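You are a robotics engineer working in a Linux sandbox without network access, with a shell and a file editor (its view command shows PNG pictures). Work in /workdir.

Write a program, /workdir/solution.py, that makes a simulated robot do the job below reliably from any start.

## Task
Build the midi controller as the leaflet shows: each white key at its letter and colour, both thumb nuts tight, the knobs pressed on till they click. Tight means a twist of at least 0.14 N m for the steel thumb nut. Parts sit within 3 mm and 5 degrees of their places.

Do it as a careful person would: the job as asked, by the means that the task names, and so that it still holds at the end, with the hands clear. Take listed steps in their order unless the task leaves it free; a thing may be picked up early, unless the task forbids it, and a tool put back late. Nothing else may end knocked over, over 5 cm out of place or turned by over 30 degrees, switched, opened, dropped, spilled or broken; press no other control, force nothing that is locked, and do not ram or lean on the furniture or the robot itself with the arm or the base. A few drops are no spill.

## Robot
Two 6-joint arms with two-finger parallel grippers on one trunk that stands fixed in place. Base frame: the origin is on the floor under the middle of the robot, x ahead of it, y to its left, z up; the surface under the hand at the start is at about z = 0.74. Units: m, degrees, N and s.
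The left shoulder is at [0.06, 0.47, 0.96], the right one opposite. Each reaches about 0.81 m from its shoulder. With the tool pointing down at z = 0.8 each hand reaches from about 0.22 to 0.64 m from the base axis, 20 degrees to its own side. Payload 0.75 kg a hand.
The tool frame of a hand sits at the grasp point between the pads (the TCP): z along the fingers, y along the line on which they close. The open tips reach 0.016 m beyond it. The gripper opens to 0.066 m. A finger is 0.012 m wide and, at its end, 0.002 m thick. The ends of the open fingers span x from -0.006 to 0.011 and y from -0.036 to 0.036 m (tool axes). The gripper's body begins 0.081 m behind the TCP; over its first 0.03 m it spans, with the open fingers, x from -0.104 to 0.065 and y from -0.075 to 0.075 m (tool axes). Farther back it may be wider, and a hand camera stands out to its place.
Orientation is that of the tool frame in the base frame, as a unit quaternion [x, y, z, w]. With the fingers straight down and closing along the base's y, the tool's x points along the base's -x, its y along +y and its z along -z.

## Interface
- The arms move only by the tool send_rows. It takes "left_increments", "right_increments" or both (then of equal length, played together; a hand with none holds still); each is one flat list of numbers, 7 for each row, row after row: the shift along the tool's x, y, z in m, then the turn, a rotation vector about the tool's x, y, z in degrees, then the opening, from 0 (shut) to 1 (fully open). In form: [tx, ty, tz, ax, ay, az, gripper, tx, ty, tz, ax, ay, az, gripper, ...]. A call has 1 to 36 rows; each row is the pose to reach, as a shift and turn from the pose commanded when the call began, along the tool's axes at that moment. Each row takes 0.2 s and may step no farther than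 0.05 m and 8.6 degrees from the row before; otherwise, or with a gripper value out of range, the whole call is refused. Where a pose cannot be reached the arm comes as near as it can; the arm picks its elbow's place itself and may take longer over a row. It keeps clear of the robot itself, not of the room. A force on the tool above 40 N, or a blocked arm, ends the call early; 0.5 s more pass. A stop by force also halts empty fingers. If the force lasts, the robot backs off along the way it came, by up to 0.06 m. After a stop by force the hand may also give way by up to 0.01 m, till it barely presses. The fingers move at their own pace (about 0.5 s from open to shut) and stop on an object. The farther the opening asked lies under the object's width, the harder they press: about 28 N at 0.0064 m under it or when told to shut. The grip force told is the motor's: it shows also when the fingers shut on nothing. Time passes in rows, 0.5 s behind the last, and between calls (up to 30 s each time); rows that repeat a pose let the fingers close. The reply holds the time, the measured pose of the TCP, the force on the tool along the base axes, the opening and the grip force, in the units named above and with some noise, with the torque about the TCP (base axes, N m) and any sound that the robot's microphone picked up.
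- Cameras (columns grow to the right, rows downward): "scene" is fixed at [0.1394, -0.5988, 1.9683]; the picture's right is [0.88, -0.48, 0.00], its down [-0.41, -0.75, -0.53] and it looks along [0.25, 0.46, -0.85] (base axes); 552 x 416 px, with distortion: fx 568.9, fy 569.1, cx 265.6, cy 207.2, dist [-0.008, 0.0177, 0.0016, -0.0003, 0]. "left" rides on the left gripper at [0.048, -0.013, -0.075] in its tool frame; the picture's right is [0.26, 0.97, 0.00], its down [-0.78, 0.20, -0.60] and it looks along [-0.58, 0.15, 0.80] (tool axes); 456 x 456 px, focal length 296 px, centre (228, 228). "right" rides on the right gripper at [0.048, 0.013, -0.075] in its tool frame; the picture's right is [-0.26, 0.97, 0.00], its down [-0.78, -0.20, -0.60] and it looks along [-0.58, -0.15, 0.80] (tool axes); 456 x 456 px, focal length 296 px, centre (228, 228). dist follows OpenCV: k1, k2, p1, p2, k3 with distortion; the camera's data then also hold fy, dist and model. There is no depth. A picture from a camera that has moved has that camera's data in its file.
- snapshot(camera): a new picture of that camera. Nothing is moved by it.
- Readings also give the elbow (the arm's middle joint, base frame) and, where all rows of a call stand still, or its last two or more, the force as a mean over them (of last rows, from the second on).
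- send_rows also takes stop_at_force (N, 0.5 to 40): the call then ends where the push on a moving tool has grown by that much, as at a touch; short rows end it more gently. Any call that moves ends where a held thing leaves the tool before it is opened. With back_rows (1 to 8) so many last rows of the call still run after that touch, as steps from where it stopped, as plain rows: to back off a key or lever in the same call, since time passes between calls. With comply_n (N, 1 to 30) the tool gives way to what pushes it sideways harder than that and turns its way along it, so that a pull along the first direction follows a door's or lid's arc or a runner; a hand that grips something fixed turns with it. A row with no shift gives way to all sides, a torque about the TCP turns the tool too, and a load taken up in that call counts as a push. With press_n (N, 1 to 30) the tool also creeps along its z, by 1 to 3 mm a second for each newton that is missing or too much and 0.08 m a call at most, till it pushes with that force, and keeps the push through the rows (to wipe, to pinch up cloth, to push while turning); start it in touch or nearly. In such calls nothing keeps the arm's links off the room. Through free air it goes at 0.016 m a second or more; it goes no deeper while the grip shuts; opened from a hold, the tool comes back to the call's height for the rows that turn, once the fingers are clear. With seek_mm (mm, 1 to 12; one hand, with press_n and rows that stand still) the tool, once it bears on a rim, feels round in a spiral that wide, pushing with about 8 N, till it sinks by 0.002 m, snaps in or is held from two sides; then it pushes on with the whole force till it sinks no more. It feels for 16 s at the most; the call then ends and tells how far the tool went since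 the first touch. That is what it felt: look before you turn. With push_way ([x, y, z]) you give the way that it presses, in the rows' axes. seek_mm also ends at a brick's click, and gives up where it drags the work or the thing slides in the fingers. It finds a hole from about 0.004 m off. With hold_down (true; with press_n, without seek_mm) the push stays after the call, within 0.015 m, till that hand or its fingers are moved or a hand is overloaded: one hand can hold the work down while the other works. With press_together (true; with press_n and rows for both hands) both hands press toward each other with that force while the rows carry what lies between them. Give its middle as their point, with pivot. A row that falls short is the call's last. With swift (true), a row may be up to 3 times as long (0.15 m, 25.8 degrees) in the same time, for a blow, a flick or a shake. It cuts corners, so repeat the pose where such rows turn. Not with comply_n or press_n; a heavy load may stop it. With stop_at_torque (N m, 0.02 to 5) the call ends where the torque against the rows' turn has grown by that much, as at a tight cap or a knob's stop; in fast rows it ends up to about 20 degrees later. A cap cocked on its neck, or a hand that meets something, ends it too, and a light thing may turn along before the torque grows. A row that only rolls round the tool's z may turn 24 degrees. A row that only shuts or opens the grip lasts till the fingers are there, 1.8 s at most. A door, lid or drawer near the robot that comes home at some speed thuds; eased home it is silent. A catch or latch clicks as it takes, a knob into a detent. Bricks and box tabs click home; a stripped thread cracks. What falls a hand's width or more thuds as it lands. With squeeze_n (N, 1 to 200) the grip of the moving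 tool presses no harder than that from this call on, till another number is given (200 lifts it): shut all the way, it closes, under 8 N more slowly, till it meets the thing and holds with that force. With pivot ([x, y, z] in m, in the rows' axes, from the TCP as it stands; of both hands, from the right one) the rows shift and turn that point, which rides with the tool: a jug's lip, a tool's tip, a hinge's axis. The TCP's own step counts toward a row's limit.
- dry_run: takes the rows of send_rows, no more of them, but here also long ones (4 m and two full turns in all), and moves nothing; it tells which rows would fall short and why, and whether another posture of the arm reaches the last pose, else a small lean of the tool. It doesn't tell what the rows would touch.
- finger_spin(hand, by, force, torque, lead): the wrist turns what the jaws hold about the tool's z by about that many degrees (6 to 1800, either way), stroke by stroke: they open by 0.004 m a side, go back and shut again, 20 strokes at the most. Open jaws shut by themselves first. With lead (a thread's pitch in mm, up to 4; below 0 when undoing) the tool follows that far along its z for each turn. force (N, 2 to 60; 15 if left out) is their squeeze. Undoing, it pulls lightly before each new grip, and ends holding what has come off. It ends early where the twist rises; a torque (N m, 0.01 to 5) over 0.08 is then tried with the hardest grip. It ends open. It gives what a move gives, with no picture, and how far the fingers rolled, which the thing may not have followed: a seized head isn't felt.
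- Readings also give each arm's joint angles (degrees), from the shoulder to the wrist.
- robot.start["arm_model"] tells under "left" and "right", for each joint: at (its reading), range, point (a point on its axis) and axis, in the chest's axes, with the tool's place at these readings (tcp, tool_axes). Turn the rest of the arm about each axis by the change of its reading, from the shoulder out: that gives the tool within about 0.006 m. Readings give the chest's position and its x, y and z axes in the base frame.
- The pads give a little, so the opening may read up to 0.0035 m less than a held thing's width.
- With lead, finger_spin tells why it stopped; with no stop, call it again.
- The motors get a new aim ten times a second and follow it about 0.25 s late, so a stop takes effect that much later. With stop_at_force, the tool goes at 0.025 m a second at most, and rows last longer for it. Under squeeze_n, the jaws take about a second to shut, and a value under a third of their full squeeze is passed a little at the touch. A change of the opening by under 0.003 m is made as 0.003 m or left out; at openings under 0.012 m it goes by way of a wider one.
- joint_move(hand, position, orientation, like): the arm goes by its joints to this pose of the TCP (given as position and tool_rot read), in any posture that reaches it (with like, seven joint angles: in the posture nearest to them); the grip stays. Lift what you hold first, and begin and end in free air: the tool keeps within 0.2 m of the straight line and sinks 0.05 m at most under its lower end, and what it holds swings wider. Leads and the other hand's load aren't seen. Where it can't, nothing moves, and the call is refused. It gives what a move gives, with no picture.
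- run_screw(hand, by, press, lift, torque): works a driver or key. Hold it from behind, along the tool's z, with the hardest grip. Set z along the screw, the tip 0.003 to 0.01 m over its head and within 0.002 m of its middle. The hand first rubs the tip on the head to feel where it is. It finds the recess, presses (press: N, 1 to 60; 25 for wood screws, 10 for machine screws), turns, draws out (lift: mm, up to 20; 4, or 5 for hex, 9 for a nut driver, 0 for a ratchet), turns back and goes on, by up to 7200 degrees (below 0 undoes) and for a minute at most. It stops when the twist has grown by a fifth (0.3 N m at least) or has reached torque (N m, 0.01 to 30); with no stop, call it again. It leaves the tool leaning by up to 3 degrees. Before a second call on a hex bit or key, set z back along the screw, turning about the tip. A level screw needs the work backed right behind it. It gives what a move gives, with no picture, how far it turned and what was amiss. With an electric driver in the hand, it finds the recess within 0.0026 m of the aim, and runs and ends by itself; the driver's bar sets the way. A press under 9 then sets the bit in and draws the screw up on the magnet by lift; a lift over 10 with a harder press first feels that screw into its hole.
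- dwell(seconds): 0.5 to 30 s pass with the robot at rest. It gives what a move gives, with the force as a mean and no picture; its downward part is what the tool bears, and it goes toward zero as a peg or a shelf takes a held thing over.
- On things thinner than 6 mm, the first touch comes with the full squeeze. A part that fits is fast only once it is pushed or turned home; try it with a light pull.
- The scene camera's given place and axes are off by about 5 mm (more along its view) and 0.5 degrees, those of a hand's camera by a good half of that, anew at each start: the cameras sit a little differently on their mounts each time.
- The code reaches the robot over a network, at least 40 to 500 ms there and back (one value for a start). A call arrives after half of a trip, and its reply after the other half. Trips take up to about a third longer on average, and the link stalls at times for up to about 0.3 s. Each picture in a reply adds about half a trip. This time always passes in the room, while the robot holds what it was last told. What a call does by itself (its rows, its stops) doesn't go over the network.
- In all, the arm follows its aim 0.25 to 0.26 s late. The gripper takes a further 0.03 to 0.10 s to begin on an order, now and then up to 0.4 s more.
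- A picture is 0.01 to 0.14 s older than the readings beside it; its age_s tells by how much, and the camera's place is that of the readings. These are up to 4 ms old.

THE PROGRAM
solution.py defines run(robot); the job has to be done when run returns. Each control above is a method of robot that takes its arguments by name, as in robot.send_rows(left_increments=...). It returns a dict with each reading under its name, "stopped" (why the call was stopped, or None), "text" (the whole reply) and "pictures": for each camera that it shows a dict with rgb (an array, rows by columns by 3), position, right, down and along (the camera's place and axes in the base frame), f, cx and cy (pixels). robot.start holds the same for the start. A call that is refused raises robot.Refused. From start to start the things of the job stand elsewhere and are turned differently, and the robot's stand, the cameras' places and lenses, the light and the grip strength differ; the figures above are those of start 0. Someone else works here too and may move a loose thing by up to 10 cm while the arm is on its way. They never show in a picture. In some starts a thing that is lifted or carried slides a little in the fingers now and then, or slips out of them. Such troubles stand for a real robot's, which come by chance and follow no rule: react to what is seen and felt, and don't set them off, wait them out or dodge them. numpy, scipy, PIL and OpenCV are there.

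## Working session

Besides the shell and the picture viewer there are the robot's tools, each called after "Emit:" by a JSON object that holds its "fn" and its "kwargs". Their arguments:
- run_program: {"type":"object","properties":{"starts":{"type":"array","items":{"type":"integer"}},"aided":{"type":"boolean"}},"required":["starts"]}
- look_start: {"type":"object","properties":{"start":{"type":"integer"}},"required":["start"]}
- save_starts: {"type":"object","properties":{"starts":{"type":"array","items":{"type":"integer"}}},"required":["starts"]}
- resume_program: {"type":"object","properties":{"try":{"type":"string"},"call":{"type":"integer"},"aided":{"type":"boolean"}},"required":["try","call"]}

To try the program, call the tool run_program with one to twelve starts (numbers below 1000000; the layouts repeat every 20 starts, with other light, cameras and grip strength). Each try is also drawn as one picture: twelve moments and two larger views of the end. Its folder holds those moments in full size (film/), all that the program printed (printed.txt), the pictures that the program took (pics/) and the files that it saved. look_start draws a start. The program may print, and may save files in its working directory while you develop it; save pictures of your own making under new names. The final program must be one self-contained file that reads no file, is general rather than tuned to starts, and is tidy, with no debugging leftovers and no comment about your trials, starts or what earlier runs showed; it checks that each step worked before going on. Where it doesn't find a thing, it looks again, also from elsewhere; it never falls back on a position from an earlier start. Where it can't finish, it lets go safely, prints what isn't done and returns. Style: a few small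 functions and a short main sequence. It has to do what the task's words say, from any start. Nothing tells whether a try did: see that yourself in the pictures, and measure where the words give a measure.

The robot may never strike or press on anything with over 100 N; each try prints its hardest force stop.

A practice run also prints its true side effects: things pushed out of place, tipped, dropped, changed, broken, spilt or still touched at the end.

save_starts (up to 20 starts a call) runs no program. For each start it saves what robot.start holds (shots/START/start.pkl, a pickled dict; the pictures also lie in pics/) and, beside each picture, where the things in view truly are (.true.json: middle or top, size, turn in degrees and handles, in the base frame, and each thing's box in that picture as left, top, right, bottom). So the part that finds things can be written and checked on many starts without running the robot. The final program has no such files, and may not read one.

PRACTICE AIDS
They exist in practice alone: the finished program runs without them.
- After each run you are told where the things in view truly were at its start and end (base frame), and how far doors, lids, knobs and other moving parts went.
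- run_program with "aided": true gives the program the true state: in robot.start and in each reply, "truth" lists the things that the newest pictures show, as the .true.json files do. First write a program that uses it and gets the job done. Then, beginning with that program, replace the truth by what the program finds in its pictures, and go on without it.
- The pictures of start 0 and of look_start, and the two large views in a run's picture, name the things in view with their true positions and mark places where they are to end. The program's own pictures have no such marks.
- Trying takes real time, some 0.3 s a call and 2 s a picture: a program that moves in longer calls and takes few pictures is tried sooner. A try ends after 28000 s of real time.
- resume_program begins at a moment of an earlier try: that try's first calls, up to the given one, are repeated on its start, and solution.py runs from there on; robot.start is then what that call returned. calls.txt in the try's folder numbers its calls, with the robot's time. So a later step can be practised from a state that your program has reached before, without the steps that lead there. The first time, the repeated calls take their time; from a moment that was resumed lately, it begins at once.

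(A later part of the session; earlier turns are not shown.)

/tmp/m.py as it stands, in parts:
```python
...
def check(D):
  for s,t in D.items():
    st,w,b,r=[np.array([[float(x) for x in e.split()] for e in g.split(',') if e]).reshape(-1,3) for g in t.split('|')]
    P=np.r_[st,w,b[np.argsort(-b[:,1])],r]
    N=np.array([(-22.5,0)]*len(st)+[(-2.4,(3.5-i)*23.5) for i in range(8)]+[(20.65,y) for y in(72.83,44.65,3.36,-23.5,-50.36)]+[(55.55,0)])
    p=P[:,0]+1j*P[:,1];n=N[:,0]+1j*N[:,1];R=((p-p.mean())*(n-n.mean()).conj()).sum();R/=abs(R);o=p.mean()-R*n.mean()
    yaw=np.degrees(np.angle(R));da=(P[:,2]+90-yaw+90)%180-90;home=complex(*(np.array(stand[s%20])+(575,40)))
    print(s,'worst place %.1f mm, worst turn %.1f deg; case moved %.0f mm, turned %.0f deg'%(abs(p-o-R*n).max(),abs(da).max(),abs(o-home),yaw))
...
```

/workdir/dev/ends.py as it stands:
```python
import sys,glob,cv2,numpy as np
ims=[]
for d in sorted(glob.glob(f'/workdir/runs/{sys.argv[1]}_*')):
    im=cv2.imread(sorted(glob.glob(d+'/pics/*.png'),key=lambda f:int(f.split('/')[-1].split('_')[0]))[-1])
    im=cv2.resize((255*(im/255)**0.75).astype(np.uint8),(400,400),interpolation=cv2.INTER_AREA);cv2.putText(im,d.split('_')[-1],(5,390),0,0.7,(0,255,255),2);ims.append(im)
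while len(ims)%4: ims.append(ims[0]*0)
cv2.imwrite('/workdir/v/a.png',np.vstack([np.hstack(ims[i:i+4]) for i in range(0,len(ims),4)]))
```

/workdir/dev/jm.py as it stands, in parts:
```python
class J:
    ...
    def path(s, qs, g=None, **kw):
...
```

Emit:
{"fn": "run_program", "kwargs": {"starts": [220,221,226,230,231,232,234,238,303,408,502,617]}}

```text
start 220: the program ran to its end; ended at 3042 s after 1983 calls; force stops 0; side effects: none; picture: runs/038_start220/film.png
truly, at the start (base frame, m): contact strip middle [0.5, -0.2, 0.762], turned -90.0 degrees; low c key middle [0.627, 0.333, 0.756], turned 92.0 degrees; black key middle [0.615, -0.12, 0.761], turned -90.0 degrees; d key middle [0.452, 0.251, 0.756], turned -90.0 degrees; black key middle [0.615, -0.161, 0.761], turned -90.0 degrees; e key middle [0.617, 0.199, 0.756], turned -90.0 degrees; f key middle [0.404, 0.462, 0.747], turned 149.0 degrees; black key middle [0.615, -0.202, 0.761], turned -90.0 degrees; g key middle [0.452, 0.199, 0.756], turned -90.0 degrees; black key middle [0.615, -0.243, 0.761], turned -90.0 degrees; a key middle [0.62, 0.282, 0.756], turned -93.0 degrees; black key middle [0.626, -0.295, 0.761], turned -60.0 degrees; b key middle [0.452, 0.303, 0.756], turned -90.0 degrees; high c key middle [0.619, 0.397, 0.754], turned 82.0 degrees; control rail middle [0.417, 0.04, 0.768], turned -90.0 degrees; steel thumb nut middle [0.459, -0.129, 0.757], turned -44.0 degrees
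truly, at the end (base frame, m): low c key middle [0.556, 0.123, 0.776], turned -90.0 degrees; black key middle [0.58, 0.018, 0.781], turned -90.0 degrees; d key middle [0.556, 0.1, 0.776], turned -90.0 degrees; black key middle [0.579, 0.045, 0.781], turned -91.0 degrees; e key middle [0.556, 0.076, 0.776], turned -90.0 degrees; f key middle [0.556, 0.053, 0.776], turned -90.0 degrees; black key middle [0.579, 0.086, 0.781], turned -89.0 degrees; g key middle [0.556, 0.03, 0.776], turned -90.0 degrees; black key middle [0.58, -0.008, 0.781], turned -91.0 degrees; a key middle [0.556, 0.007, 0.776], turned -90.0 degrees; black key middle [0.579, 0.114, 0.781], turned -89.0 degrees; b key middle [0.556, -0.017, 0.776], turned -90.0 degrees; high c key middle [0.556, -0.04, 0.776], turned -90.0 degrees; control rail middle [0.616, 0.042, 0.8], turned -90.0 degrees; steel thumb nut middle [0.615, -0.065, 0.807], turned -162.0 degrees; steel thumb nut middle [0.615, 0.148, 0.807], turned -97.0 degrees
contact strip: in place
C key: in place
D key: in place
E key: in place
F key: in place
G key: in place
A key: in place
B key: in place
high C key: the high C key is not where it was
high C key: in place
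C# key: the C# key does not seem to sit right
C# key: in place
D# key: in place
F# key: in place
G# key: in place
A# key: in place
control rail: in place
left thumb nut: twist 0.37 N m
left thumb nut: in place
right thumb nut: twist 0.38 N m
right thumb nut: in place
orange knob: in place
green knob: in place
The controller is built.

start 221: the program ran to its end; ended at 3790 s after 2096 calls; force stops 0; side effects: none; picture: runs/038_start221/film.png
truly, at the start (base frame, m): contact strip middle [0.45, -0.2, 0.762], turned -90.0 degrees; low c key middle [0.567, 0.303, 0.756], turned -90.0 degrees; black key middle [0.565, -0.12, 0.761], turned -90.0 degrees; d key middle [0.402, 0.251, 0.756], turned -90.0 degrees; black key middle [0.565, -0.161, 0.761], turned -90.0 degrees; e key middle [0.567, 0.199, 0.756], turned -90.0 degrees; f key middle [0.39, 0.469, 0.747], turned -53.0 degrees; black key middle [0.565, -0.202, 0.761], turned -90.0 degrees; g key middle [0.402, 0.199, 0.756], turned -90.0 degrees; black key middle [0.565, -0.243, 0.761], turned -90.0 degrees; a key middle [0.567, 0.251, 0.756], turned -90.0 degrees; black key middle [0.433, -0.4, 0.752], turned 167.0 degrees; b key middle [0.379, 0.291, 0.756], turned -89.0 degrees; high c key middle [0.593, 0.417, 0.753], turned 50.0 degrees; control rail middle [0.367, 0.04, 0.768], turned -90.0 degrees; steel thumb nut middle [0.377, -0.112, 0.757], turned 138.0 degrees
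truly, at the end (base frame, m): contact strip middle [0.484, 0.043, 0.764], turned -91.0 degrees; low c key middle [0.506, 0.123, 0.776], turned -91.0 degrees; black key middle [0.528, 0.085, 0.781], turned -90.0 degrees; d key middle [0.505, 0.1, 0.776], turned -91.0 degrees; black key middle [0.527, 0.045, 0.781], turned -91.0 degrees; e key middle [0.504, 0.076, 0.776], turned -91.0 degrees; f key middle [0.504, 0.053, 0.776], turned -91.0 degrees; black key middle [0.526, 0.018, 0.781], turned -92.0 degrees; g key middle [0.503, 0.031, 0.776], turned -91.0 degrees; black key middle [0.526, -0.009, 0.781], turned -92.0 degrees; a key middle [0.503, 0.007, 0.776], turned -91.0 degrees; black key middle [0.529, 0.114, 0.781], turned -90.0 degrees; b key middle [0.502, -0.016, 0.776], turned -91.0 degrees; high c key middle [0.501, -0.04, 0.776], turned -91.0 degrees; control rail middle [0.561, 0.04, 0.8], turned -91.0 degrees; steel thumb nut middle [0.559, -0.066, 0.807], turned -163.0 degrees
contact strip: in place
C key: the C key does not seem to sit right
C key: in place
D key: in place
E key: in place
F key: in place
G key: in place
A key: in place
B key: in place
high C key: in place
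C# key: in place
D# key: in place
F# key: in place
G# key: in place
A# key: the A# key is not held as it seemed
A# key: the A# key is not where it was put
A# key: the A# key has turned in the fingers
A# key: in place
control rail: in place
left thumb nut: twist 0.52 N m
left thumb nut: in place
right thumb nut: twist 0.33 N m
right thumb nut: in place
orange knob: in place
green knob: in place
The controller is built.

start 226: the program ran to its end; ended at 2922 s after 2141 calls; force stops 0; side effects: none; picture: runs/038_start226/film.png
truly, at the start (base frame, m): contact strip middle [0.5, -0.25, 0.762], turned -90.0 degrees; low c key middle [0.617, 0.253, 0.756], turned -90.0 degrees; black key middle [0.615, -0.17, 0.761], turned -90.0 degrees; d key middle [0.452, 0.201, 0.756], turned -90.0 degrees; black key middle [0.615, -0.211, 0.761], turned -90.0 degrees; e key middle [0.617, 0.149, 0.756], turned -90.0 degrees; f key middle [0.398, 0.364, 0.754], turned 13.0 degrees; black key middle [0.615, -0.252, 0.761], turned -90.0 degrees; g key middle [0.452, 0.149, 0.756], turned -90.0 degrees; black key middle [0.615, -0.293, 0.761], turned -90.0 degrees; a key middle [0.617, 0.201, 0.756], turned -90.0 degrees; black key middle [0.437, -0.432, 0.752], turned -109.0 degrees; b key middle [0.452, 0.253, 0.756], turned -90.0 degrees; high c key middle [0.665, 0.299, 0.756], turned -92.0 degrees; control rail middle [0.443, -0.042, 0.767], turned 88.0 degrees; steel thumb nut middle [0.406, -0.208, 0.757], turned 68.0 degrees
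truly, at the end (base frame, m): contact strip middle [0.546, -0.007, 0.764], turned 94.0 degrees; low c key middle [0.561, 0.075, 0.776], turned -86.0 degrees; black key middle [0.589, -0.002, 0.781], turned -86.0 degrees; d key middle [0.562, 0.052, 0.776], turned -86.0 degrees; black key middle [0.586, 0.039, 0.781], turned -85.0 degrees; e key middle [0.564, 0.028, 0.776], turned -86.0 degrees; f key middle [0.565, 0.005, 0.776], turned -86.0 degrees; black key middle [0.59, -0.028, 0.781], turned -87.0 degrees; g key middle [0.566, -0.018, 0.776], turned -86.0 degrees; black key middle [0.592, -0.055, 0.781], turned -87.0 degrees; a key middle [0.568, -0.041, 0.776], turned -86.0 degrees; black key middle [0.585, 0.068, 0.781], turned -85.0 degrees; b key middle [0.569, -0.064, 0.776], turned -86.0 degrees; high c key middle [0.571, -0.088, 0.776], turned -86.0 degrees; control rail middle [0.625, -0.003, 0.8], turned -86.0 degrees; steel thumb nut middle [0.618, 0.104, 0.807], turned -115.0 degrees
contact strip: in place
C key: in place
D key: in place
E key: in place
F key: in place
G key: in place
A key: in place
B key: in place
high C key: in place
C# key: the fingers missed
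C# key: in place
D# key: in place
F# key: the F# key has turned in the fingers
F# key: in place
G# key: in place
A# key: in place
control rail: in place
left thumb nut: twist 0.40 N m
left thumb nut: in place
right thumb nut: twist 0.41 N m
right thumb nut: in place
orange knob: in place
green knob: in place
The controller is built.

start 230: the program ran to its end; ended at 3172 s after 2128 calls; force stops 0; side effects: none; picture: runs/038_start230/film.png
truly, at the start (base frame, m): contact strip middle [0.5, -0.2, 0.762], turned -90.0 degrees; low c key middle [0.617, 0.303, 0.756], turned -90.0 degrees; black key middle [0.644, -0.123, 0.761], turned -100.0 degrees; d key middle [0.452, 0.251, 0.756], turned -90.0 degrees; black key middle [0.615, -0.161, 0.761], turned -90.0 degrees; e key middle [0.617, 0.199, 0.756], turned -90.0 degrees; f key middle [0.45, 0.419, 0.753], turned -49.0 degrees; black key middle [0.615, -0.202, 0.761], turned -90.0 degrees; g key middle [0.452, 0.199, 0.756], turned -90.0 degrees; black key middle [0.615, -0.243, 0.761], turned -90.0 degrees; a key middle [0.617, 0.251, 0.756], turned -90.0 degrees; black key middle [0.637, -0.315, 0.761], turned -180.0 degrees; b key middle [0.452, 0.303, 0.756], turned -90.0 degrees; high c key middle [0.607, 0.387, 0.756], turned -99.0 degrees; control rail middle [0.417, 0.04, 0.768], turned -90.0 degrees; steel thumb nut middle [0.425, -0.123, 0.757], turned -90.0 degrees
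truly, at the end (base frame, m): low c key middle [0.565, 0.125, 0.776], turned -90.0 degrees; black key middle [0.588, 0.116, 0.781], turned -89.0 degrees; d key middle [0.565, 0.101, 0.776], turned -90.0 degrees; black key middle [0.588, 0.087, 0.781], turned -89.0 degrees; e key middle [0.565, 0.078, 0.776], turned -90.0 degrees; f key middle [0.565, 0.055, 0.776], turned -90.0 degrees; black key middle [0.588, 0.047, 0.781], turned -90.0 degrees; g key middle [0.565, 0.032, 0.776], turned -90.0 degrees; black key middle [0.588, -0.007, 0.781], turned -91.0 degrees; a key middle [0.564, 0.009, 0.776], turned -90.0 degrees; black key middle [0.588, 0.02, 0.781], turned -91.0 degrees; b key middle [0.564, -0.015, 0.776], turned -90.0 degrees; high c key middle [0.564, -0.038, 0.776], turned -90.0 degrees; control rail middle [0.624, 0.044, 0.8], turned -90.0 degrees; steel thumb nut middle [0.624, 0.149, 0.807], turned -57.0 degrees; steel thumb nut middle [0.623, -0.064, 0.807], turned -121.0 degrees
contact strip: in place
C key: the C key does not seem to sit right
C key: in place
D key: in place
E key: in place
F key: in place
G key: in place
A key: in place
B key: in place
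high C key: in place
C# key: the C# key has turned in the fingers
C# key: in place
D# key: in place
F# key: in place
G# key: in place
A# key: in place
control rail: in place
left thumb nut: twist 0.47 N m
left thumb nut: in place
right thumb nut: twist 0.38 N m
right thumb nut: in place
orange knob: in place
green knob: in place
The controller is built.

start 231: the program ran to its end; ended at 2566 s after 1769 calls; force stops 0; side effects: none; picture: runs/038_start231/film.png
truly, at the start (base frame, m): contact strip middle [0.45, -0.2, 0.762], turned -90.0 degrees; low c key middle [0.567, 0.303, 0.756], turned -90.0 degrees; black key middle [0.609, -0.111, 0.761], turned 100.0 degrees; d key middle [0.402, 0.251, 0.756], turned -90.0 degrees; black key middle [0.565, -0.161, 0.761], turned -90.0 degrees; e key middle [0.567, 0.199, 0.756], turned -90.0 degrees; f key middle [0.423, 0.396, 0.756], turned -47.0 degrees; black key middle [0.565, -0.202, 0.761], turned -90.0 degrees; g key middle [0.402, 0.199, 0.756], turned -90.0 degrees; black key middle [0.565, -0.243, 0.761], turned -90.0 degrees; a key middle [0.567, 0.251, 0.756], turned -90.0 degrees; black key middle [0.642, -0.372, 0.752], turned -56.0 degrees; b key middle [0.402, 0.303, 0.756], turned -90.0 degrees; high c key middle [0.563, 0.427, 0.753], turned -136.0 degrees; control rail middle [0.367, 0.04, 0.768], turned -90.0 degrees; steel thumb nut middle [0.4, -0.134, 0.757], turned -172.0 degrees
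truly, at the end (base frame, m): contact strip middle [0.493, 0.043, 0.764], turned 88.0 degrees; low c key middle [0.516, 0.124, 0.776], turned -92.0 degrees; black key middle [0.539, 0.114, 0.781], turned -91.0 degrees; d key middle [0.515, 0.101, 0.776], turned -92.0 degrees; black key middle [0.538, 0.086, 0.781], turned -91.0 degrees; e key middle [0.514, 0.077, 0.776], turned -92.0 degrees; f key middle [0.513, 0.054, 0.776], turned -92.0 degrees; black key middle [0.536, 0.045, 0.781], turned -93.0 degrees; g key middle [0.512, 0.031, 0.776], turned -92.0 degrees; black key middle [0.535, 0.019, 0.781], turned -93.0 degrees; a key middle [0.512, 0.008, 0.776], turned -92.0 degrees; black key middle [0.534, -0.008, 0.781], turned -93.0 degrees; b key middle [0.511, -0.016, 0.776], turned -92.0 degrees; high c key middle [0.51, -0.039, 0.776], turned -92.0 degrees; control rail middle [0.572, 0.04, 0.8], turned -92.0 degrees; steel thumb nut middle [0.568, -0.066, 0.807], turned 22.0 degrees
contact strip: in place
C key: in place
D key: in place
E key: in place
F key: in place
G key: in place
A key: in place
B key: in place
high C key: in place
C# key: in place
D# key: in place
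F# key: in place
G# key: in place
A# key: in place
control rail: in place
left thumb nut: twist 0.41 N m
left thumb nut: in place
right thumb nut: twist 0.38 N m
right thumb nut: in place
orange knob: the orange knob is not where it was
orange knob: in place
green knob: in place
The controller is built.

start 232: the program ran to its end; ended at 2947 s after 2103 calls; force stops 0; side effects: none; picture: runs/038_start232/film.png
truly, at the start (base frame, m): contact strip middle [0.5, -0.2, 0.762], turned -90.0 degrees; low c key middle [0.617, 0.303, 0.756], turned -90.0 degrees; black key middle [0.615, -0.12, 0.761], turned -90.0 degrees; d key middle [0.452, 0.251, 0.756], turned -90.0 degrees; black key middle [0.615, -0.161, 0.761], turned -90.0 degrees; e key middle [0.617, 0.199, 0.756], turned -90.0 degrees; f key middle [0.408, 0.384, 0.756], turned 54.0 degrees; black key middle [0.624, -0.208, 0.761], turned 94.0 degrees; g key middle [0.452, 0.199, 0.756], turned -90.0 degrees; black key middle [0.615, -0.243, 0.761], turned -90.0 degrees; a key middle [0.617, 0.251, 0.756], turned -90.0 degrees; black key middle [0.614, -0.288, 0.761], turned 103.0 degrees; b key middle [0.452, 0.303, 0.756], turned -90.0 degrees; high c key middle [0.603, 0.429, 0.753], turned -24.0 degrees; control rail middle [0.417, 0.04, 0.768], turned -90.0 degrees; steel thumb nut middle [0.371, -0.137, 0.757], turned -173.0 degrees
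truly, at the end (base frame, m): low c key middle [0.554, 0.127, 0.776], turned -88.0 degrees; black key middle [0.58, 0.05, 0.781], turned -88.0 degrees; d key middle [0.555, 0.104, 0.776], turned -88.0 degrees; black key middle [0.581, 0.023, 0.781], turned -88.0 degrees; e key middle [0.556, 0.08, 0.776], turned -88.0 degrees; f key middle [0.556, 0.057, 0.776], turned -88.0 degrees; black key middle [0.578, 0.119, 0.781], turned -87.0 degrees; g key middle [0.557, 0.034, 0.776], turned -88.0 degrees; black key middle [0.582, -0.004, 0.781], turned -88.0 degrees; a key middle [0.558, 0.011, 0.776], turned -88.0 degrees; black key middle [0.578, 0.09, 0.781], turned -87.0 degrees; b key middle [0.559, -0.013, 0.776], turned -88.0 degrees; high c key middle [0.56, -0.036, 0.776], turned -88.0 degrees; control rail middle [0.616, 0.048, 0.8], turned -88.0 degrees; steel thumb nut middle [0.612, 0.154, 0.807], turned -132.0 degrees; steel thumb nut middle [0.619, -0.059, 0.807], turned 18.0 degrees
contact strip: in place
C key: stopped in row 6 (left hand): the held thing left the tool; the commanded pose is now the measured one
C key: in place
D key: in place
E key: in place
F key: in place
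G key: in place
A key: in place
B key: in place
high C key: in place
C# key: in place
D# key: in place
F# key: in place
G# key: in place
A# key: in place
control rail: in place
left thumb nut: twist 0.45 N m
left thumb nut: in place
right thumb nut: twist 0.35 N m
right thumb nut: in place
orange knob: in place
green knob: in place
The controller is built.

start 234: the program ran to its end; ended at 3276 s after 1933 calls; force stops 0; side effects: none; picture: runs/038_start234/film.png
truly, at the start (base frame, m): contact strip middle [0.45, -0.2, 0.762], turned -90.0 degrees; low c key middle [0.567, 0.303, 0.756], turned -90.0 degrees; black key middle [0.565, -0.12, 0.761], turned -90.0 degrees; d key middle [0.402, 0.251, 0.756], turned -90.0 degrees; black key middle [0.565, -0.161, 0.761], turned -90.0 degrees; e key middle [0.567, 0.199, 0.756], turned -90.0 degrees; f key middle [0.494, 0.496, 0.747], turned -96.0 degrees; black key middle [0.623, -0.211, 0.761], turned -92.0 degrees; g key middle [0.402, 0.199, 0.756], turned -90.0 degrees; black key middle [0.565, -0.243, 0.761], turned -90.0 degrees; a key middle [0.567, 0.251, 0.756], turned -90.0 degrees; black key middle [0.609, -0.374, 0.752], turned -157.0 degrees; b key middle [0.402, 0.303, 0.756], turned -90.0 degrees; high c key middle [0.594, 0.381, 0.756], turned 122.0 degrees; control rail middle [0.367, 0.04, 0.768], turned -90.0 degrees; steel thumb nut middle [0.348, -0.119, 0.757], turned 92.0 degrees
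truly, at the end (base frame, m): contact strip middle [0.492, 0.042, 0.764], turned 92.0 degrees; low c key middle [0.51, 0.124, 0.776], turned -88.0 degrees; black key middle [0.534, 0.087, 0.781], turned -87.0 degrees; d key middle [0.51, 0.1, 0.776], turned -88.0 degrees; black key middle [0.537, -0.007, 0.781], turned -90.0 degrees; e key middle [0.511, 0.077, 0.776], turned -88.0 degrees; f key middle [0.512, 0.054, 0.776], turned -88.0 degrees; black key middle [0.535, 0.047, 0.781], turned -88.0 degrees; g key middle [0.512, 0.031, 0.776], turned -88.0 degrees; black key middle [0.536, 0.02, 0.781], turned -89.0 degrees; a key middle [0.513, 0.007, 0.776], turned -88.0 degrees; black key middle [0.533, 0.115, 0.781], turned -87.0 degrees; b key middle [0.514, -0.016, 0.776], turned -88.0 degrees; high c key middle [0.514, -0.039, 0.776], turned -88.0 degrees; control rail middle [0.57, 0.044, 0.8], turned -88.0 degrees; steel thumb nut middle [0.574, -0.063, 0.807], turned -161.0 degrees
contact strip: in place
C key: in place
D key: in place
E key: in place
F key: in place
G key: in place
A key: in place
B key: in place
high C key: in place
C# key: in place
D# key: in place
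F# key: the fingers missed
F# key: in place
G# key: in place
A# key: the A# key has turned in the fingers
A# key: in place
control rail: in place
left thumb nut: twist 0.38 N m
left thumb nut: in place
right thumb nut: twist 0.40 N m
right thumb nut: in place
orange knob: in place
green knob: the green knob is not where it was
green knob: in place
The controller is built.

start 238: the program ran to its end; ended at 3606 s after 2211 calls; force stops 0; side effects: none; picture: runs/038_start238/film.png
truly, at the start (base frame, m): contact strip middle [0.45, -0.3, 0.762], turned -90.0 degrees; low c key middle [0.615, 0.204, 0.756], turned -99.0 degrees; black key middle [0.538, -0.21, 0.761], turned -79.0 degrees; d key middle [0.402, 0.151, 0.756], turned -90.0 degrees; black key middle [0.565, -0.261, 0.761], turned -90.0 degrees; e key middle [0.567, 0.099, 0.756], turned -90.0 degrees; f key middle [0.401, 0.356, 0.747], turned -110.0 degrees; black key middle [0.565, -0.302, 0.761], turned -90.0 degrees; g key middle [0.402, 0.099, 0.756], turned -90.0 degrees; black key middle [0.565, -0.343, 0.761], turned -90.0 degrees; a key middle [0.567, 0.151, 0.756], turned -90.0 degrees; black key middle [0.563, -0.431, 0.746], turned 91.0 degrees; b key middle [0.402, 0.203, 0.756], turned -90.0 degrees; high c key middle [0.563, 0.332, 0.753], turned 163.0 degrees; control rail middle [0.367, -0.06, 0.768], turned -90.0 degrees; steel thumb nut middle [0.375, -0.223, 0.757], turned -90.0 degrees
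truly, at the end (base frame, m): contact strip middle [0.495, -0.047, 0.764], turned 94.0 degrees; low c key middle [0.509, 0.036, 0.776], turned -86.0 degrees; black key middle [0.533, 0.028, 0.781], turned -85.0 degrees; d key middle [0.511, 0.012, 0.776], turned -86.0 degrees; black key middle [0.535, 0.0, 0.781], turned -84.0 degrees; e key middle [0.513, -0.011, 0.776], turned -86.0 degrees; f key middle [0.514, -0.035, 0.776], turned -86.0 degrees; black key middle [0.538, -0.041, 0.781], turned -85.0 degrees; g key middle [0.516, -0.057, 0.776], turned -86.0 degrees; black key middle [0.54, -0.067, 0.781], turned -86.0 degrees; a key middle [0.518, -0.08, 0.776], turned -86.0 degrees; black key middle [0.542, -0.094, 0.781], turned -86.0 degrees; b key middle [0.52, -0.104, 0.776], turned -86.0 degrees; high c key middle [0.521, -0.127, 0.776], turned -86.0 degrees; control rail middle [0.574, -0.04, 0.8], turned -86.0 degrees; steel thumb nut middle [0.566, 0.065, 0.807], turned -42.0 degrees
contact strip: in place
C key: in place
D key: in place
E key: in place
F key: the F key cannot be put in as it is held
F key: in place
G key: in place
A key: in place
B key: stopped in row 1 (right hand): the held thing left the tool; the commanded pose is now the measured one
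B key: in place
high C key: in place
C# key: in place
D# key: in place
F# key: in place
G# key: in place
A# key: in place
control rail: the control rail has turned in the fingers
control rail: in place
left thumb nut: twist 0.34 N m
left thumb nut: in place
right thumb nut: twist 0.30 N m
right thumb nut: in place
orange knob: in place
green knob: in place
The controller is built.

start 303: the program ran to its end; ended at 2622 s after 1790 calls; force stops 0; side effects: none; picture: runs/038_start303/film.png
truly, at the start (base frame, m): contact strip middle [0.45, -0.3, 0.762], turned -90.0 degrees; low c key middle [0.567, 0.203, 0.756], turned -90.0 degrees; black key middle [0.565, -0.22, 0.761], turned -90.0 degrees; d key middle [0.402, 0.151, 0.756], turned -90.0 degrees; black key middle [0.565, -0.261, 0.761], turned -90.0 degrees; e key middle [0.567, 0.099, 0.756], turned -90.0 degrees; f key middle [0.373, 0.348, 0.747], turned 132.0 degrees; black key middle [0.565, -0.302, 0.761], turned -90.0 degrees; g key middle [0.402, 0.099, 0.756], turned -90.0 degrees; black key middle [0.565, -0.343, 0.761], turned -90.0 degrees; a key middle [0.567, 0.151, 0.756], turned -90.0 degrees; black key middle [0.525, -0.399, 0.761], turned -114.0 degrees; b key middle [0.402, 0.203, 0.756], turned -90.0 degrees; high c key middle [0.632, 0.341, 0.747], turned 78.0 degrees; control rail middle [0.367, -0.06, 0.768], turned -90.0 degrees; steel thumb nut middle [0.399, -0.22, 0.757], turned 28.0 degrees
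truly, at the end (base frame, m): low c key middle [0.512, -0.018, 0.779], turned -108.0 degrees; black key middle [0.523, -0.06, 0.783], turned -106.0 degrees; d key middle [0.505, -0.04, 0.779], turned -108.0 degrees; black key middle [0.511, -0.099, 0.783], turned -107.0 degrees; e key middle [0.498, -0.062, 0.779], turned -107.0 degrees; f key middle [0.491, -0.084, 0.778], turned -108.0 degrees; black key middle [0.495, -0.15, 0.783], turned -108.0 degrees; g key middle [0.485, -0.106, 0.778], turned -108.0 degrees; black key middle [0.504, -0.125, 0.783], turned -108.0 degrees; a key middle [0.477, -0.128, 0.778], turned -108.0 degrees; black key middle [0.532, -0.033, 0.783], turned -106.0 degrees; b key middle [0.47, -0.151, 0.779], turned -108.0 degrees; high c key middle [0.463, -0.173, 0.779], turned -108.0 degrees; control rail middle [0.544, -0.113, 0.801], turned -107.0 degrees; steel thumb nut middle [0.577, -0.012, 0.807], turned -85.0 degrees; steel thumb nut middle [0.512, -0.215, 0.807], turned 52.0 degrees
contact strip: in place
C key: in place
D key: in place
E key: in place
F key: in place
G key: in place
A key: in place
B key: in place
high C key: in place
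C# key: in place
D# key: in place
F# key: in place
G# key: in place
A# key: in place
control rail: the control rail has turned in the fingers
control rail: stopped in row 8 (right hand): the held thing left the tool; the commanded pose is now the measured one
control rail: in place
left thumb nut: twist 0.41 N m
left thumb nut: in place
right thumb nut: twist 0.38 N m
right thumb nut: in place
orange knob: in place
green knob: in place
The controller is built.

start 408: the program ran to its end; ended at 3215 s after 1876 calls; force stops 0; side effects: none; picture: runs/038_start408/film.png
truly, at the start (base frame, m): contact strip middle [0.45, -0.3, 0.762], turned -90.0 degrees; low c key middle [0.567, 0.203, 0.756], turned -90.0 degrees; black key middle [0.565, -0.22, 0.761], turned -90.0 degrees; d key middle [0.402, 0.151, 0.756], turned -90.0 degrees; black key middle [0.565, -0.261, 0.761], turned -90.0 degrees; e key middle [0.567, 0.099, 0.756], turned -90.0 degrees; f key middle [0.421, 0.31, 0.754], turned 138.0 degrees; black key middle [0.565, -0.302, 0.761], turned -90.0 degrees; g key middle [0.402, 0.099, 0.756], turned -90.0 degrees; black key middle [0.565, -0.343, 0.761], turned -90.0 degrees; a key middle [0.567, 0.151, 0.756], turned -90.0 degrees; black key middle [0.636, -0.486, 0.752], turned -73.0 degrees; b key middle [0.402, 0.203, 0.756], turned -90.0 degrees; high c key middle [0.567, 0.255, 0.756], turned -90.0 degrees; control rail middle [0.31, -0.044, 0.759], turned 89.0 degrees; steel thumb nut middle [0.294, -0.243, 0.75], turned 94.0 degrees
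truly, at the end (base frame, m): contact strip middle [0.496, -0.058, 0.764], turned 91.0 degrees; low c key middle [0.514, 0.024, 0.776], turned -89.0 degrees; black key middle [0.538, -0.013, 0.781], turned -88.0 degrees; d key middle [0.515, 0.0, 0.776], turned -89.0 degrees; black key middle [0.538, 0.015, 0.781], turned -88.0 degrees; e key middle [0.515, -0.023, 0.776], turned -89.0 degrees; f key middle [0.516, -0.047, 0.776], turned -89.0 degrees; black key middle [0.539, -0.055, 0.781], turned -89.0 degrees; g key middle [0.516, -0.07, 0.776], turned -89.0 degrees; black key middle [0.54, -0.108, 0.781], turned -90.0 degrees; a key middle [0.516, -0.093, 0.776], turned -89.0 degrees; black key middle [0.539, -0.081, 0.781], turned -90.0 degrees; b key middle [0.517, -0.116, 0.776], turned -89.0 degrees; high c key middle [0.517, -0.14, 0.776], turned -89.0 degrees; control rail middle [0.575, -0.058, 0.8], turned -89.0 degrees; steel thumb nut middle [0.576, -0.163, 0.807], turned -19.0 degrees
contact strip: in place
C key: in place
D key: in place
E key: in place
F key: in place
G key: in place
A key: in place
B key: in place
high C key: in place
C# key: the C# key has turned in the fingers
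C# key: in place
D# key: in place
F# key: in place
G# key: in place
A# key: in place
control rail: in place
left thumb nut: twist 0.36 N m
left thumb nut: in place
right thumb nut: twist 0.42 N m
right thumb nut: in place
orange knob: in place
green knob: the green knob is not where it was
green knob: in place
The controller is built.

start 502: the program ran to its end; ended at 2402 s after 1665 calls; force stops 0; side effects: none; picture: runs/038_start502/film.png
truly, at the start (base frame, m): contact strip middle [0.4, -0.35, 0.762], turned -90.0 degrees; low c key middle [0.517, 0.153, 0.756], turned -90.0 degrees; black key middle [0.546, -0.271, 0.761], turned -75.0 degrees; d key middle [0.352, 0.101, 0.756], turned -90.0 degrees; black key middle [0.515, -0.311, 0.761], turned -90.0 degrees; e key middle [0.517, 0.049, 0.756], turned -90.0 degrees; f key middle [0.288, 0.254, 0.755], turned -175.0 degrees; black key middle [0.515, -0.352, 0.761], turned -90.0 degrees; g key middle [0.352, 0.049, 0.756], turned -90.0 degrees; black key middle [0.515, -0.393, 0.761], turned -90.0 degrees; a key middle [0.517, 0.101, 0.756], turned -90.0 degrees; black key middle [0.529, -0.484, 0.758], turned -177.0 degrees; b key middle [0.352, 0.153, 0.756], turned -90.0 degrees; high c key middle [0.484, 0.274, 0.754], turned 9.0 degrees; control rail middle [0.317, -0.11, 0.768], turned -90.0 degrees; steel thumb nut middle [0.25, -0.251, 0.75], turned -94.0 degrees
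truly, at the end (base frame, m): low c key middle [0.467, -0.024, 0.776], turned -88.0 degrees; black key middle [0.495, -0.128, 0.781], turned -88.0 degrees; d key middle [0.468, -0.048, 0.776], turned -88.0 degrees; black key middle [0.491, -0.061, 0.781], turned -88.0 degrees; e key middle [0.469, -0.071, 0.776], turned -88.0 degrees; f key middle [0.469, -0.094, 0.776], turned -88.0 degrees; black key middle [0.494, -0.102, 0.781], turned -89.0 degrees; g key middle [0.47, -0.117, 0.776], turned -88.0 degrees; black key middle [0.496, -0.155, 0.781], turned -88.0 degrees; a key middle [0.471, -0.141, 0.776], turned -88.0 degrees; black key middle [0.491, -0.032, 0.781], turned -88.0 degrees; b key middle [0.472, -0.164, 0.776], turned -88.0 degrees; high c key middle [0.473, -0.188, 0.776], turned -88.0 degrees; control rail middle [0.528, -0.103, 0.8], turned -87.0 degrees; steel thumb nut middle [0.532, -0.21, 0.807], turned -128.0 degrees; steel thumb nut middle [0.524, 0.003, 0.807], turned 147.0 degrees
contact strip: in place
C key: in place
D key: in place
E key: in place
F key: in place
G key: in place
A key: in place
B key: in place
high C key: in place
C# key: in place
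D# key: in place
F# key: in place
G# key: in place
A# key: in place
control rail: in place
left thumb nut: twist 0.31 N m
left thumb nut: in place
right thumb nut: twist 0.46 N m
right thumb nut: in place
orange knob: in place
green knob: in place
The controller is built.

start 617: the program ran to its end; ended at 2785 s after 1640 calls; force stops 0; side effects: none; picture: runs/038_start617/film.png
truly, at the start (base frame, m): contact strip middle [0.4, -0.3, 0.762], turned -90.0 degrees; low c key middle [0.517, 0.203, 0.756], turned -90.0 degrees; black key middle [0.493, -0.234, 0.761], turned 77.0 degrees; d key middle [0.352, 0.151, 0.756], turned -90.0 degrees; black key middle [0.584, -0.28, 0.761], turned -178.0 degrees; e key middle [0.517, 0.099, 0.756], turned -90.0 degrees; f key middle [0.381, 0.359, 0.747], turned 105.0 degrees; black key middle [0.515, -0.302, 0.761], turned -90.0 degrees; g key middle [0.352, 0.099, 0.756], turned -90.0 degrees; black key middle [0.498, -0.347, 0.761], turned -104.0 degrees; a key middle [0.517, 0.151, 0.756], turned -90.0 degrees; black key middle [0.641, -0.483, 0.752], turned -142.0 degrees; b key middle [0.352, 0.203, 0.756], turned -90.0 degrees; high c key middle [0.56, 0.352, 0.747], turned -139.0 degrees; control rail middle [0.317, -0.06, 0.768], turned -90.0 degrees; steel thumb nut middle [0.325, -0.223, 0.757], turned -90.0 degrees
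truly, at the end (base frame, m): low c key middle [0.469, 0.019, 0.776], turned -92.0 degrees; black key middle [0.492, 0.008, 0.781], turned -92.0 degrees; d key middle [0.468, -0.005, 0.776], turned -92.0 degrees; f key middle [0.466, -0.052, 0.776], turned -92.0 degrees; g key middle [0.466, -0.076, 0.776], turned -92.0 degrees; black key middle [0.488, -0.115, 0.781], turned -92.0 degrees; a key middle [0.465, -0.099, 0.776], turned -92.0 degrees; b key middle [0.464, -0.123, 0.776], turned -92.0 degrees; control rail middle [0.525, -0.067, 0.8], turned -92.0 degrees; steel thumb nut middle [0.528, 0.04, 0.807], turned 25.0 degrees
contact strip: in place
C key: in place
D key: in place
E key: in place
F key: in place
G key: in place
A key: in place
B key: in place
high C key: the fingers missed
high C key: in place
C# key: in place
D# key: in place
F# key: in place
G# key: in place
A# key: in place
control rail: in place
left thumb nut: twist 0.34 N m
left thumb nut: in place
right thumb nut: twist 0.35 N m
right thumb nut: in place
orange knob: in place
green knob: in place
The controller is built.
```

```bash
cd /workdir; python3 dev/ends.py 038; cat > /tmp/m2.py <<'E'
import sys;sys.path.insert(0,'/tmp')
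from m import check
check({
220:"|556 123 -90,556 100 -90,556 76 -90,556 53 -90,556 30 -90,556 7 -90,556 -17 -90,556 -40 -90|580 18 -90,579 45 -91,579 86 -89,580 -8 -91,579 114 -89|616 42 -90",
221:"484 43 -91|506 123 -91,505 100 -91,504 76 -91,504 53 -91,503 31 -91,503 7 -91,502 -16 -91,501 -40 -91|528 85 -90,527 45 -91,526 18 -92,526 -9 -92,529 114 -90|561 40 -91",
226:"546 -7 94|561 75 -86,562 52 -86,564 28 -86,565 5 -86,566 -18 -86,568 -41 -86,569 -64 -86,571 -88 -86|589 -2 -86,586 39 -85,590 -28 -87,592 -55 -87,585 68 -85|625 -3 -86",
230:"|565 125 -90,565 101 -90,565 78 -90,565 55 -90,565 32 -90,564 9 -90,564 -15 -90,564 -38 -90|588 116 -89,588 87 -89,588 47 -90,588 -7 -91,588 20 -91|624 44 -90",
231:"493 43 88|516 124 -92,515 101 -92,514 77 -92,513 54 -92,512 31 -92,512 8 -92,511 -16 -92,510 -39 -92|539 114 -91,538 86 -91,536 45 -93,535 19 -93,534 -8 -93|572 40 -92",
232:"|554 127 -88,555 104 -88,556 80 -88,556 57 -88,557 34 -88,558 11 -88,559 -13 -88,560 -36 -88|580 50 -88,581 23 -88,578 119 -87,582 -4 -88,578 90 -87|616 48 -88",
234:"492 42 92|510 124 -88,510 100 -88,511 77 -88,512 54 -88,512 31 -88,513 7 -88,514 -16 -88,514 -39 -88|534 87 -87,537 -7 -90,535 47 -88,536 20 -89,533 115 -87|570 44 -88",
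238:"495 -47 94|509 36 -86,511 12 -86,513 -11 -86,514 -35 -86,516 -57 -86,518 -80 -86,520 -104 -86,521 -127 -86|533 28 -85,535 0 -84,538 -41 -85,540 -67 -86,542 -94 -86|574 -40 -86",
303:"|512 -18 -108,505 -40 -108,498 -62 -107,491 -84 -108,485 -106 -108,477 -128 -108,470 -151 -108,463 -173 -108|523 -60 -106,511 -99 -107,495 -150 -108,504 -125 -108,532 -33 -106|544 -113 -107",
408:"496 -58 91|514 24 -89,515 0 -89,515 -23 -89,516 -47 -89,516 -70 -89,516 -93 -89,517 -116 -89,517 -140 -89|538 -13 -88,538 15 -88,539 -55 -89,540 -108 -90,539 -81 -90|575 -58 -89",
502:"|467 -24 -88,468 -48 -88,469 -71 -88,469 -94 -88,470 -117 -88,471 -141 -88,472 -164 -88,473 -188 -88|495 -128 -88,491 -61 -88,494 -102 -89,496 -155 -88,491 -32 -88|528 -103 -87"})
E
python3 /tmp/m2.py; ls runs/038_start303/pics | grep png | wc -l; ls runs/038_start303/film
```

```text
220 worst place 1.8 mm, worst turn 1.2 deg; case moved 16 mm, turned 0 deg
221 worst place 1.2 mm, worst turn 1.6 deg; case moved 19 mm, turned -2 deg
226 worst place 1.2 mm, worst turn 1.6 deg; case moved 8 mm, turned 3 deg
230 worst place 1.5 mm, worst turn 1.3 deg; case moved 8 mm, turned -0 deg
231 worst place 1.1 mm, worst turn 1.1 deg; case moved 10 mm, turned -2 deg
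232 worst place 1.1 mm, worst turn 1.0 deg; case moved 17 mm, turned 2 deg
234 worst place 1.1 mm, worst turn 1.6 deg; case moved 11 mm, turned 2 deg
238 worst place 1.6 mm, worst turn 1.7 deg; case moved 16 mm, turned 4 deg
303 worst place 1.3 mm, worst turn 1.5 deg; case moved 50 mm, turned -17 deg
408 worst place 1.4 mm, worst turn 1.1 deg; case moved 7 mm, turned 1 deg
502 worst place 1.0 mm, worst turn 1.2 deg; case moved 5 mm, turned 2 deg
283
00_0s.png
01_56s.png
02_132s.png
03_242s.png
04_380s.png
05_589s.png
06_907s.png
07_1124s.png
08_1386s.png
09_1713s.png
10_2224s.png
11_2622s.png
```

View /workdir/v/a.png

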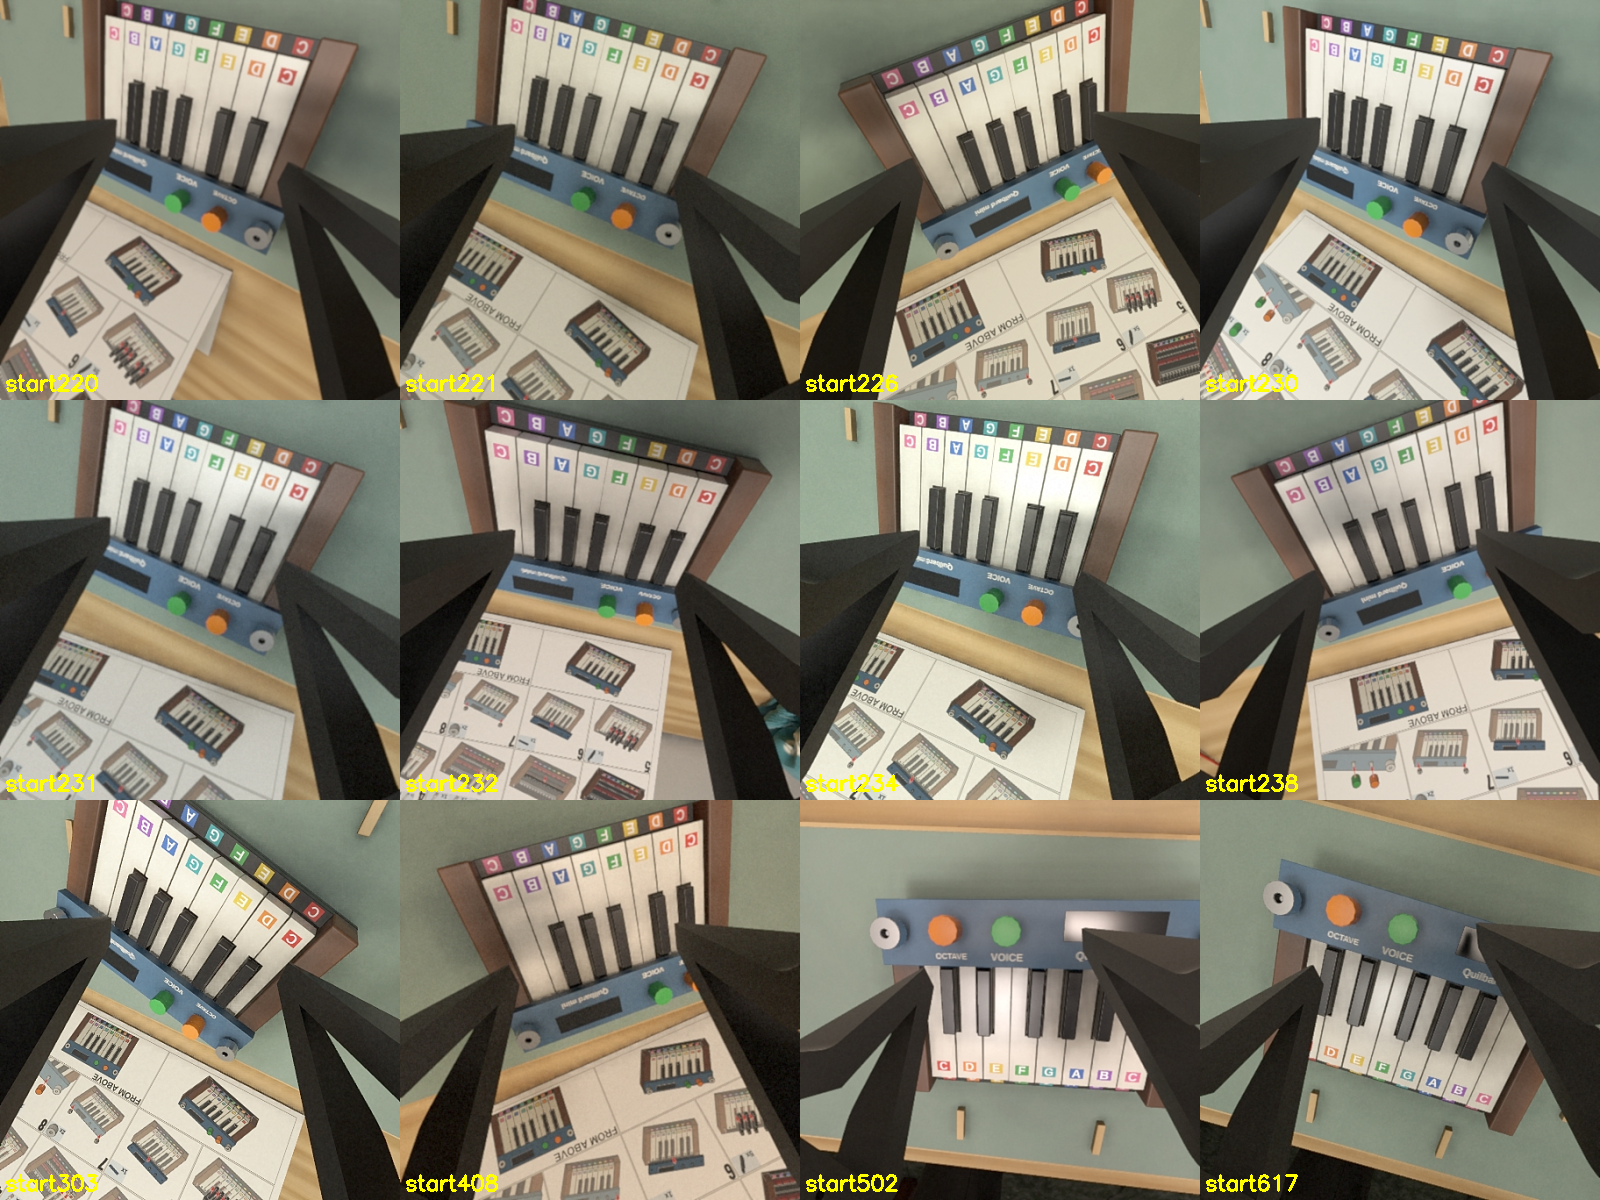

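```bash
cd /workdir; ls runs/038_start303/pics | grep png | sort -n | tr '\n' ' ' | cut -c1-300; echo; grep -n snapshot runs/038_start303/calls.txt | awk '{print NR":"$1":"$2}' | sed -n '150,215p' | tr '\n' ' '; cat runs/038_start303/pics/$(ls runs/038_start303/pics | grep json | head -5 | tail -1)
```

```text
000_left.png 000_right.png 000_scene.png 008_left.png 011_left.png 013_left.png 016_left.png 020_left.png 022_left.png 026_left.png 028_left.png 031_left.png 033_left.png 036_left.png 038_left.png 041_left.png 045_left.png 047_left.png 050_left.png 052_left.png 055_left.png 057_left.png 059_left.png

150:977:977:1433.4 151:982:982:1449.3 152:985:985:1459.9 153:996:996:1478.2 154:1004:1004:1486.7 155:1009:1009:1499.0 156:1021:1021:1513.9 157:1040:1040:1531.1 158:1058:1058:1547.5 159:1066:1066:1559.7 160:1068:1068:1561.9 161:1070:1070:1594.5 162:1072:1072:1627.0 163:1074:1074:1629.6 164:1076:1076:1642.8 165:1078:1078:1645.4 166:1080:1080:1652.2 167:1082:1082:1656.0 168:1092:1092:1669.4 169:1104:1104:1680.5 170:1108:1108:1684.7 171:1111:1111:1690.6 172:1116:1116:1705.7 173:1119:1119:1710.5 174:1128:1128:1721.2 175:1130:1130:1725.2 176:1138:1138:1734.7 177:1140:1140:1738.7 178:1148:1148:1748.3 179:1150:1150:1752.4 180:1158:1158:1762.1 181:1160:1160:1766.1 182:1168:1168:1775.5 183:1170:1170:1779.5 184:1178:1178:1789.1 185:1180:1180:1793.1 186:1188:1188:1802.4 187:1190:1190:1806.4 188:1198:1198:1815.6 189:1200:1200:1819.6 190:1208:1208:1828.9 191:1210:1210:1833.0 192:1218:1218:1842.3 193:1220:1220:1846.3 194:1228:1228:1855.7 195:1230:1230:1859.7 196:1238:1238:1869.2 197:1240:1240:1873.2 198:1248:1248:1882.2 199:1250:1250:1886.2 200:1258:1258:1895.4 201:1260:1260:1899.4 202:1268:1268:1908.8 203:1270:1270:1912.7 204:1278:1278:1922.2 205:1280:1280:1926.1 206:1288:1288:1935.7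 207:1290:1290:1939.7 208:1298:1298:1949.0 209:1300:1300:1953.0 210:1308:1308:1962.3 211:1311:1311:1967.1 212:1319:1319:1976.3 213:1322:1322:1981.1 214:1330:1330:1990.6 215:1333:1333:1995.4 {"position": [0.4927, 0.1035, 0.971], "right": [-0.222, 0.7027, -0.676], "down": [0.8888, 0.4309, 0.1561], "along": [0.4009, -0.5662, -0.7202], "f": 295.9, "cx": 228.0, "cy": 228.0, "age_s": 0.037}
```

```bash
cd /workdir; cat > /tmp/v.py <<'E'
import glob,cv2,sys,numpy as np
d=sys.argv[1];lo,hi=int(sys.argv[2]),int(sys.argv[3])
fs=sorted([f for f in glob.glob(f'/workdir/runs/{d}/pics/*.png') if lo<=int(f.split('/')[-1].split('_')[0])<=hi],key=lambda f:int(f.split('/')[-1].split('_')[0]))
ims=[]
for f in fs:
    im=cv2.resize((255*(cv2.imread(f)/255)**0.7).astype(np.uint8),(320,320),interpolation=cv2.INTER_AREA);cv2.putText(im,f.split('/')[-1][:-4],(4,312),0,0.6,(0,255,255),2);ims.append(im)
while len(ims)%5: ims.append(ims[0]*0)
cv2.imwrite('/workdir/v/a.png',np.vstack([np.hstack(ims[i:i+5]) for i in range(0,len(ims),5)]));print(len(fs))
E
python3 /tmp/v.py 038_start303 935 1082; sed -n '960,1070p' runs/038_start303/calls.txt | awk '{printf "%s:%s:%s ",$1,$2,substr($4,1,4)}'
```

```text
19
960:1411.4:join 961:1412.2:join 962:1413.3:dwel 963:1414.2:join 964:1415.1:join 965:1416.2:dwel 966:1416.3:snap 967:1417.2:join 968:1418.1:join 969:1418.2:snap 970:1419.7:send 971:1420.6:join 972:1422.4:send 973:1422.5:snap 974:1426.5:send 975:1430.3:send 976:1433.3:send 977:1433.4:snap 978:1441.2:send 979:1443.6:send 980:1447.4:send 981:1449.2:send 982:1449.3:snap 983:1456.8:send 984:1459.8:send 985:1459.9:snap 986:1461.5:send 987:1462.3:join 988:1463.2:join 989:1464.3:dwel 990:1465.2:join 991:1466.6:send 992:1468.2:send 993:1472.0:send 994:1475.8:send 995:1478.1:send 996:1478.2:snap 997:1479.1:join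 998:1479.9:join 999:1481.0:dwel 1000:1481.8:join 1001:1483.9:send 1002:1484.8:join 1003:1486.6:send 1004:1486.7:snap 1005:1491.7:send 1006:1493.1:send 1007:1496.9:send 1008:1498.9:send 1009:1499.0:snap 1010:1500.6:send 1011:1501.5:join 1012:1502.3:join 1013:1503.4:dwel 1014:1504.3:join 1015:1505.1:join 1016:1506.2:dwel 1017:1507.1:join 1018:1508.5:send 1019:1510.2:send 1020:1513.8:send 1021:1513.9:snap 1022:1514.9:join 1023:1515.8:join 1024:1516.9:dwel 1025:1517.7:join 1026:1518.6:join 1027:1519.7:dwel 1028:1520.5:join 1029:1521.4:join 1030:1522.5:dwel 1031:1523.4:join 1032:1524.2:join 1033:1525.4:dwel 1034:1526.2:join 1035:1527.1:join 1036:1528.2:dwel 1037:1529.1:join 1038:1529.9:join 1039:1531.0:dwel 1040:1531.1:snap 1041:1532.5:join 1042:1533.3:join 1043:1534.4:dwel 1044:1535.3:join 1045:1536.1:join 1046:1537.3:dwel 1047:1538.1:join 1048:1539.0:join 1049:1540.1:dwel 1050:1541.0:join 1051:1541.8:join 1052:1543.0:dwel 1053:1543.8:join 1054:1544.7:join 1055:1545.8:dwel 1056:1546.6:join 1057:1547.4:join 1058:1547.5:snap 1059:1548.6:send 1060:1550.1:send 1061:1552.8:send 1062:1554.2:send 1063:1555.5:send 1064:1556.4:join 1065:1559.6:send 1066:1559.7:snap 1067:1561.8:send 1068:1561.9:snap 1069:1594.4:send 1070:1594.5:snap 
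```

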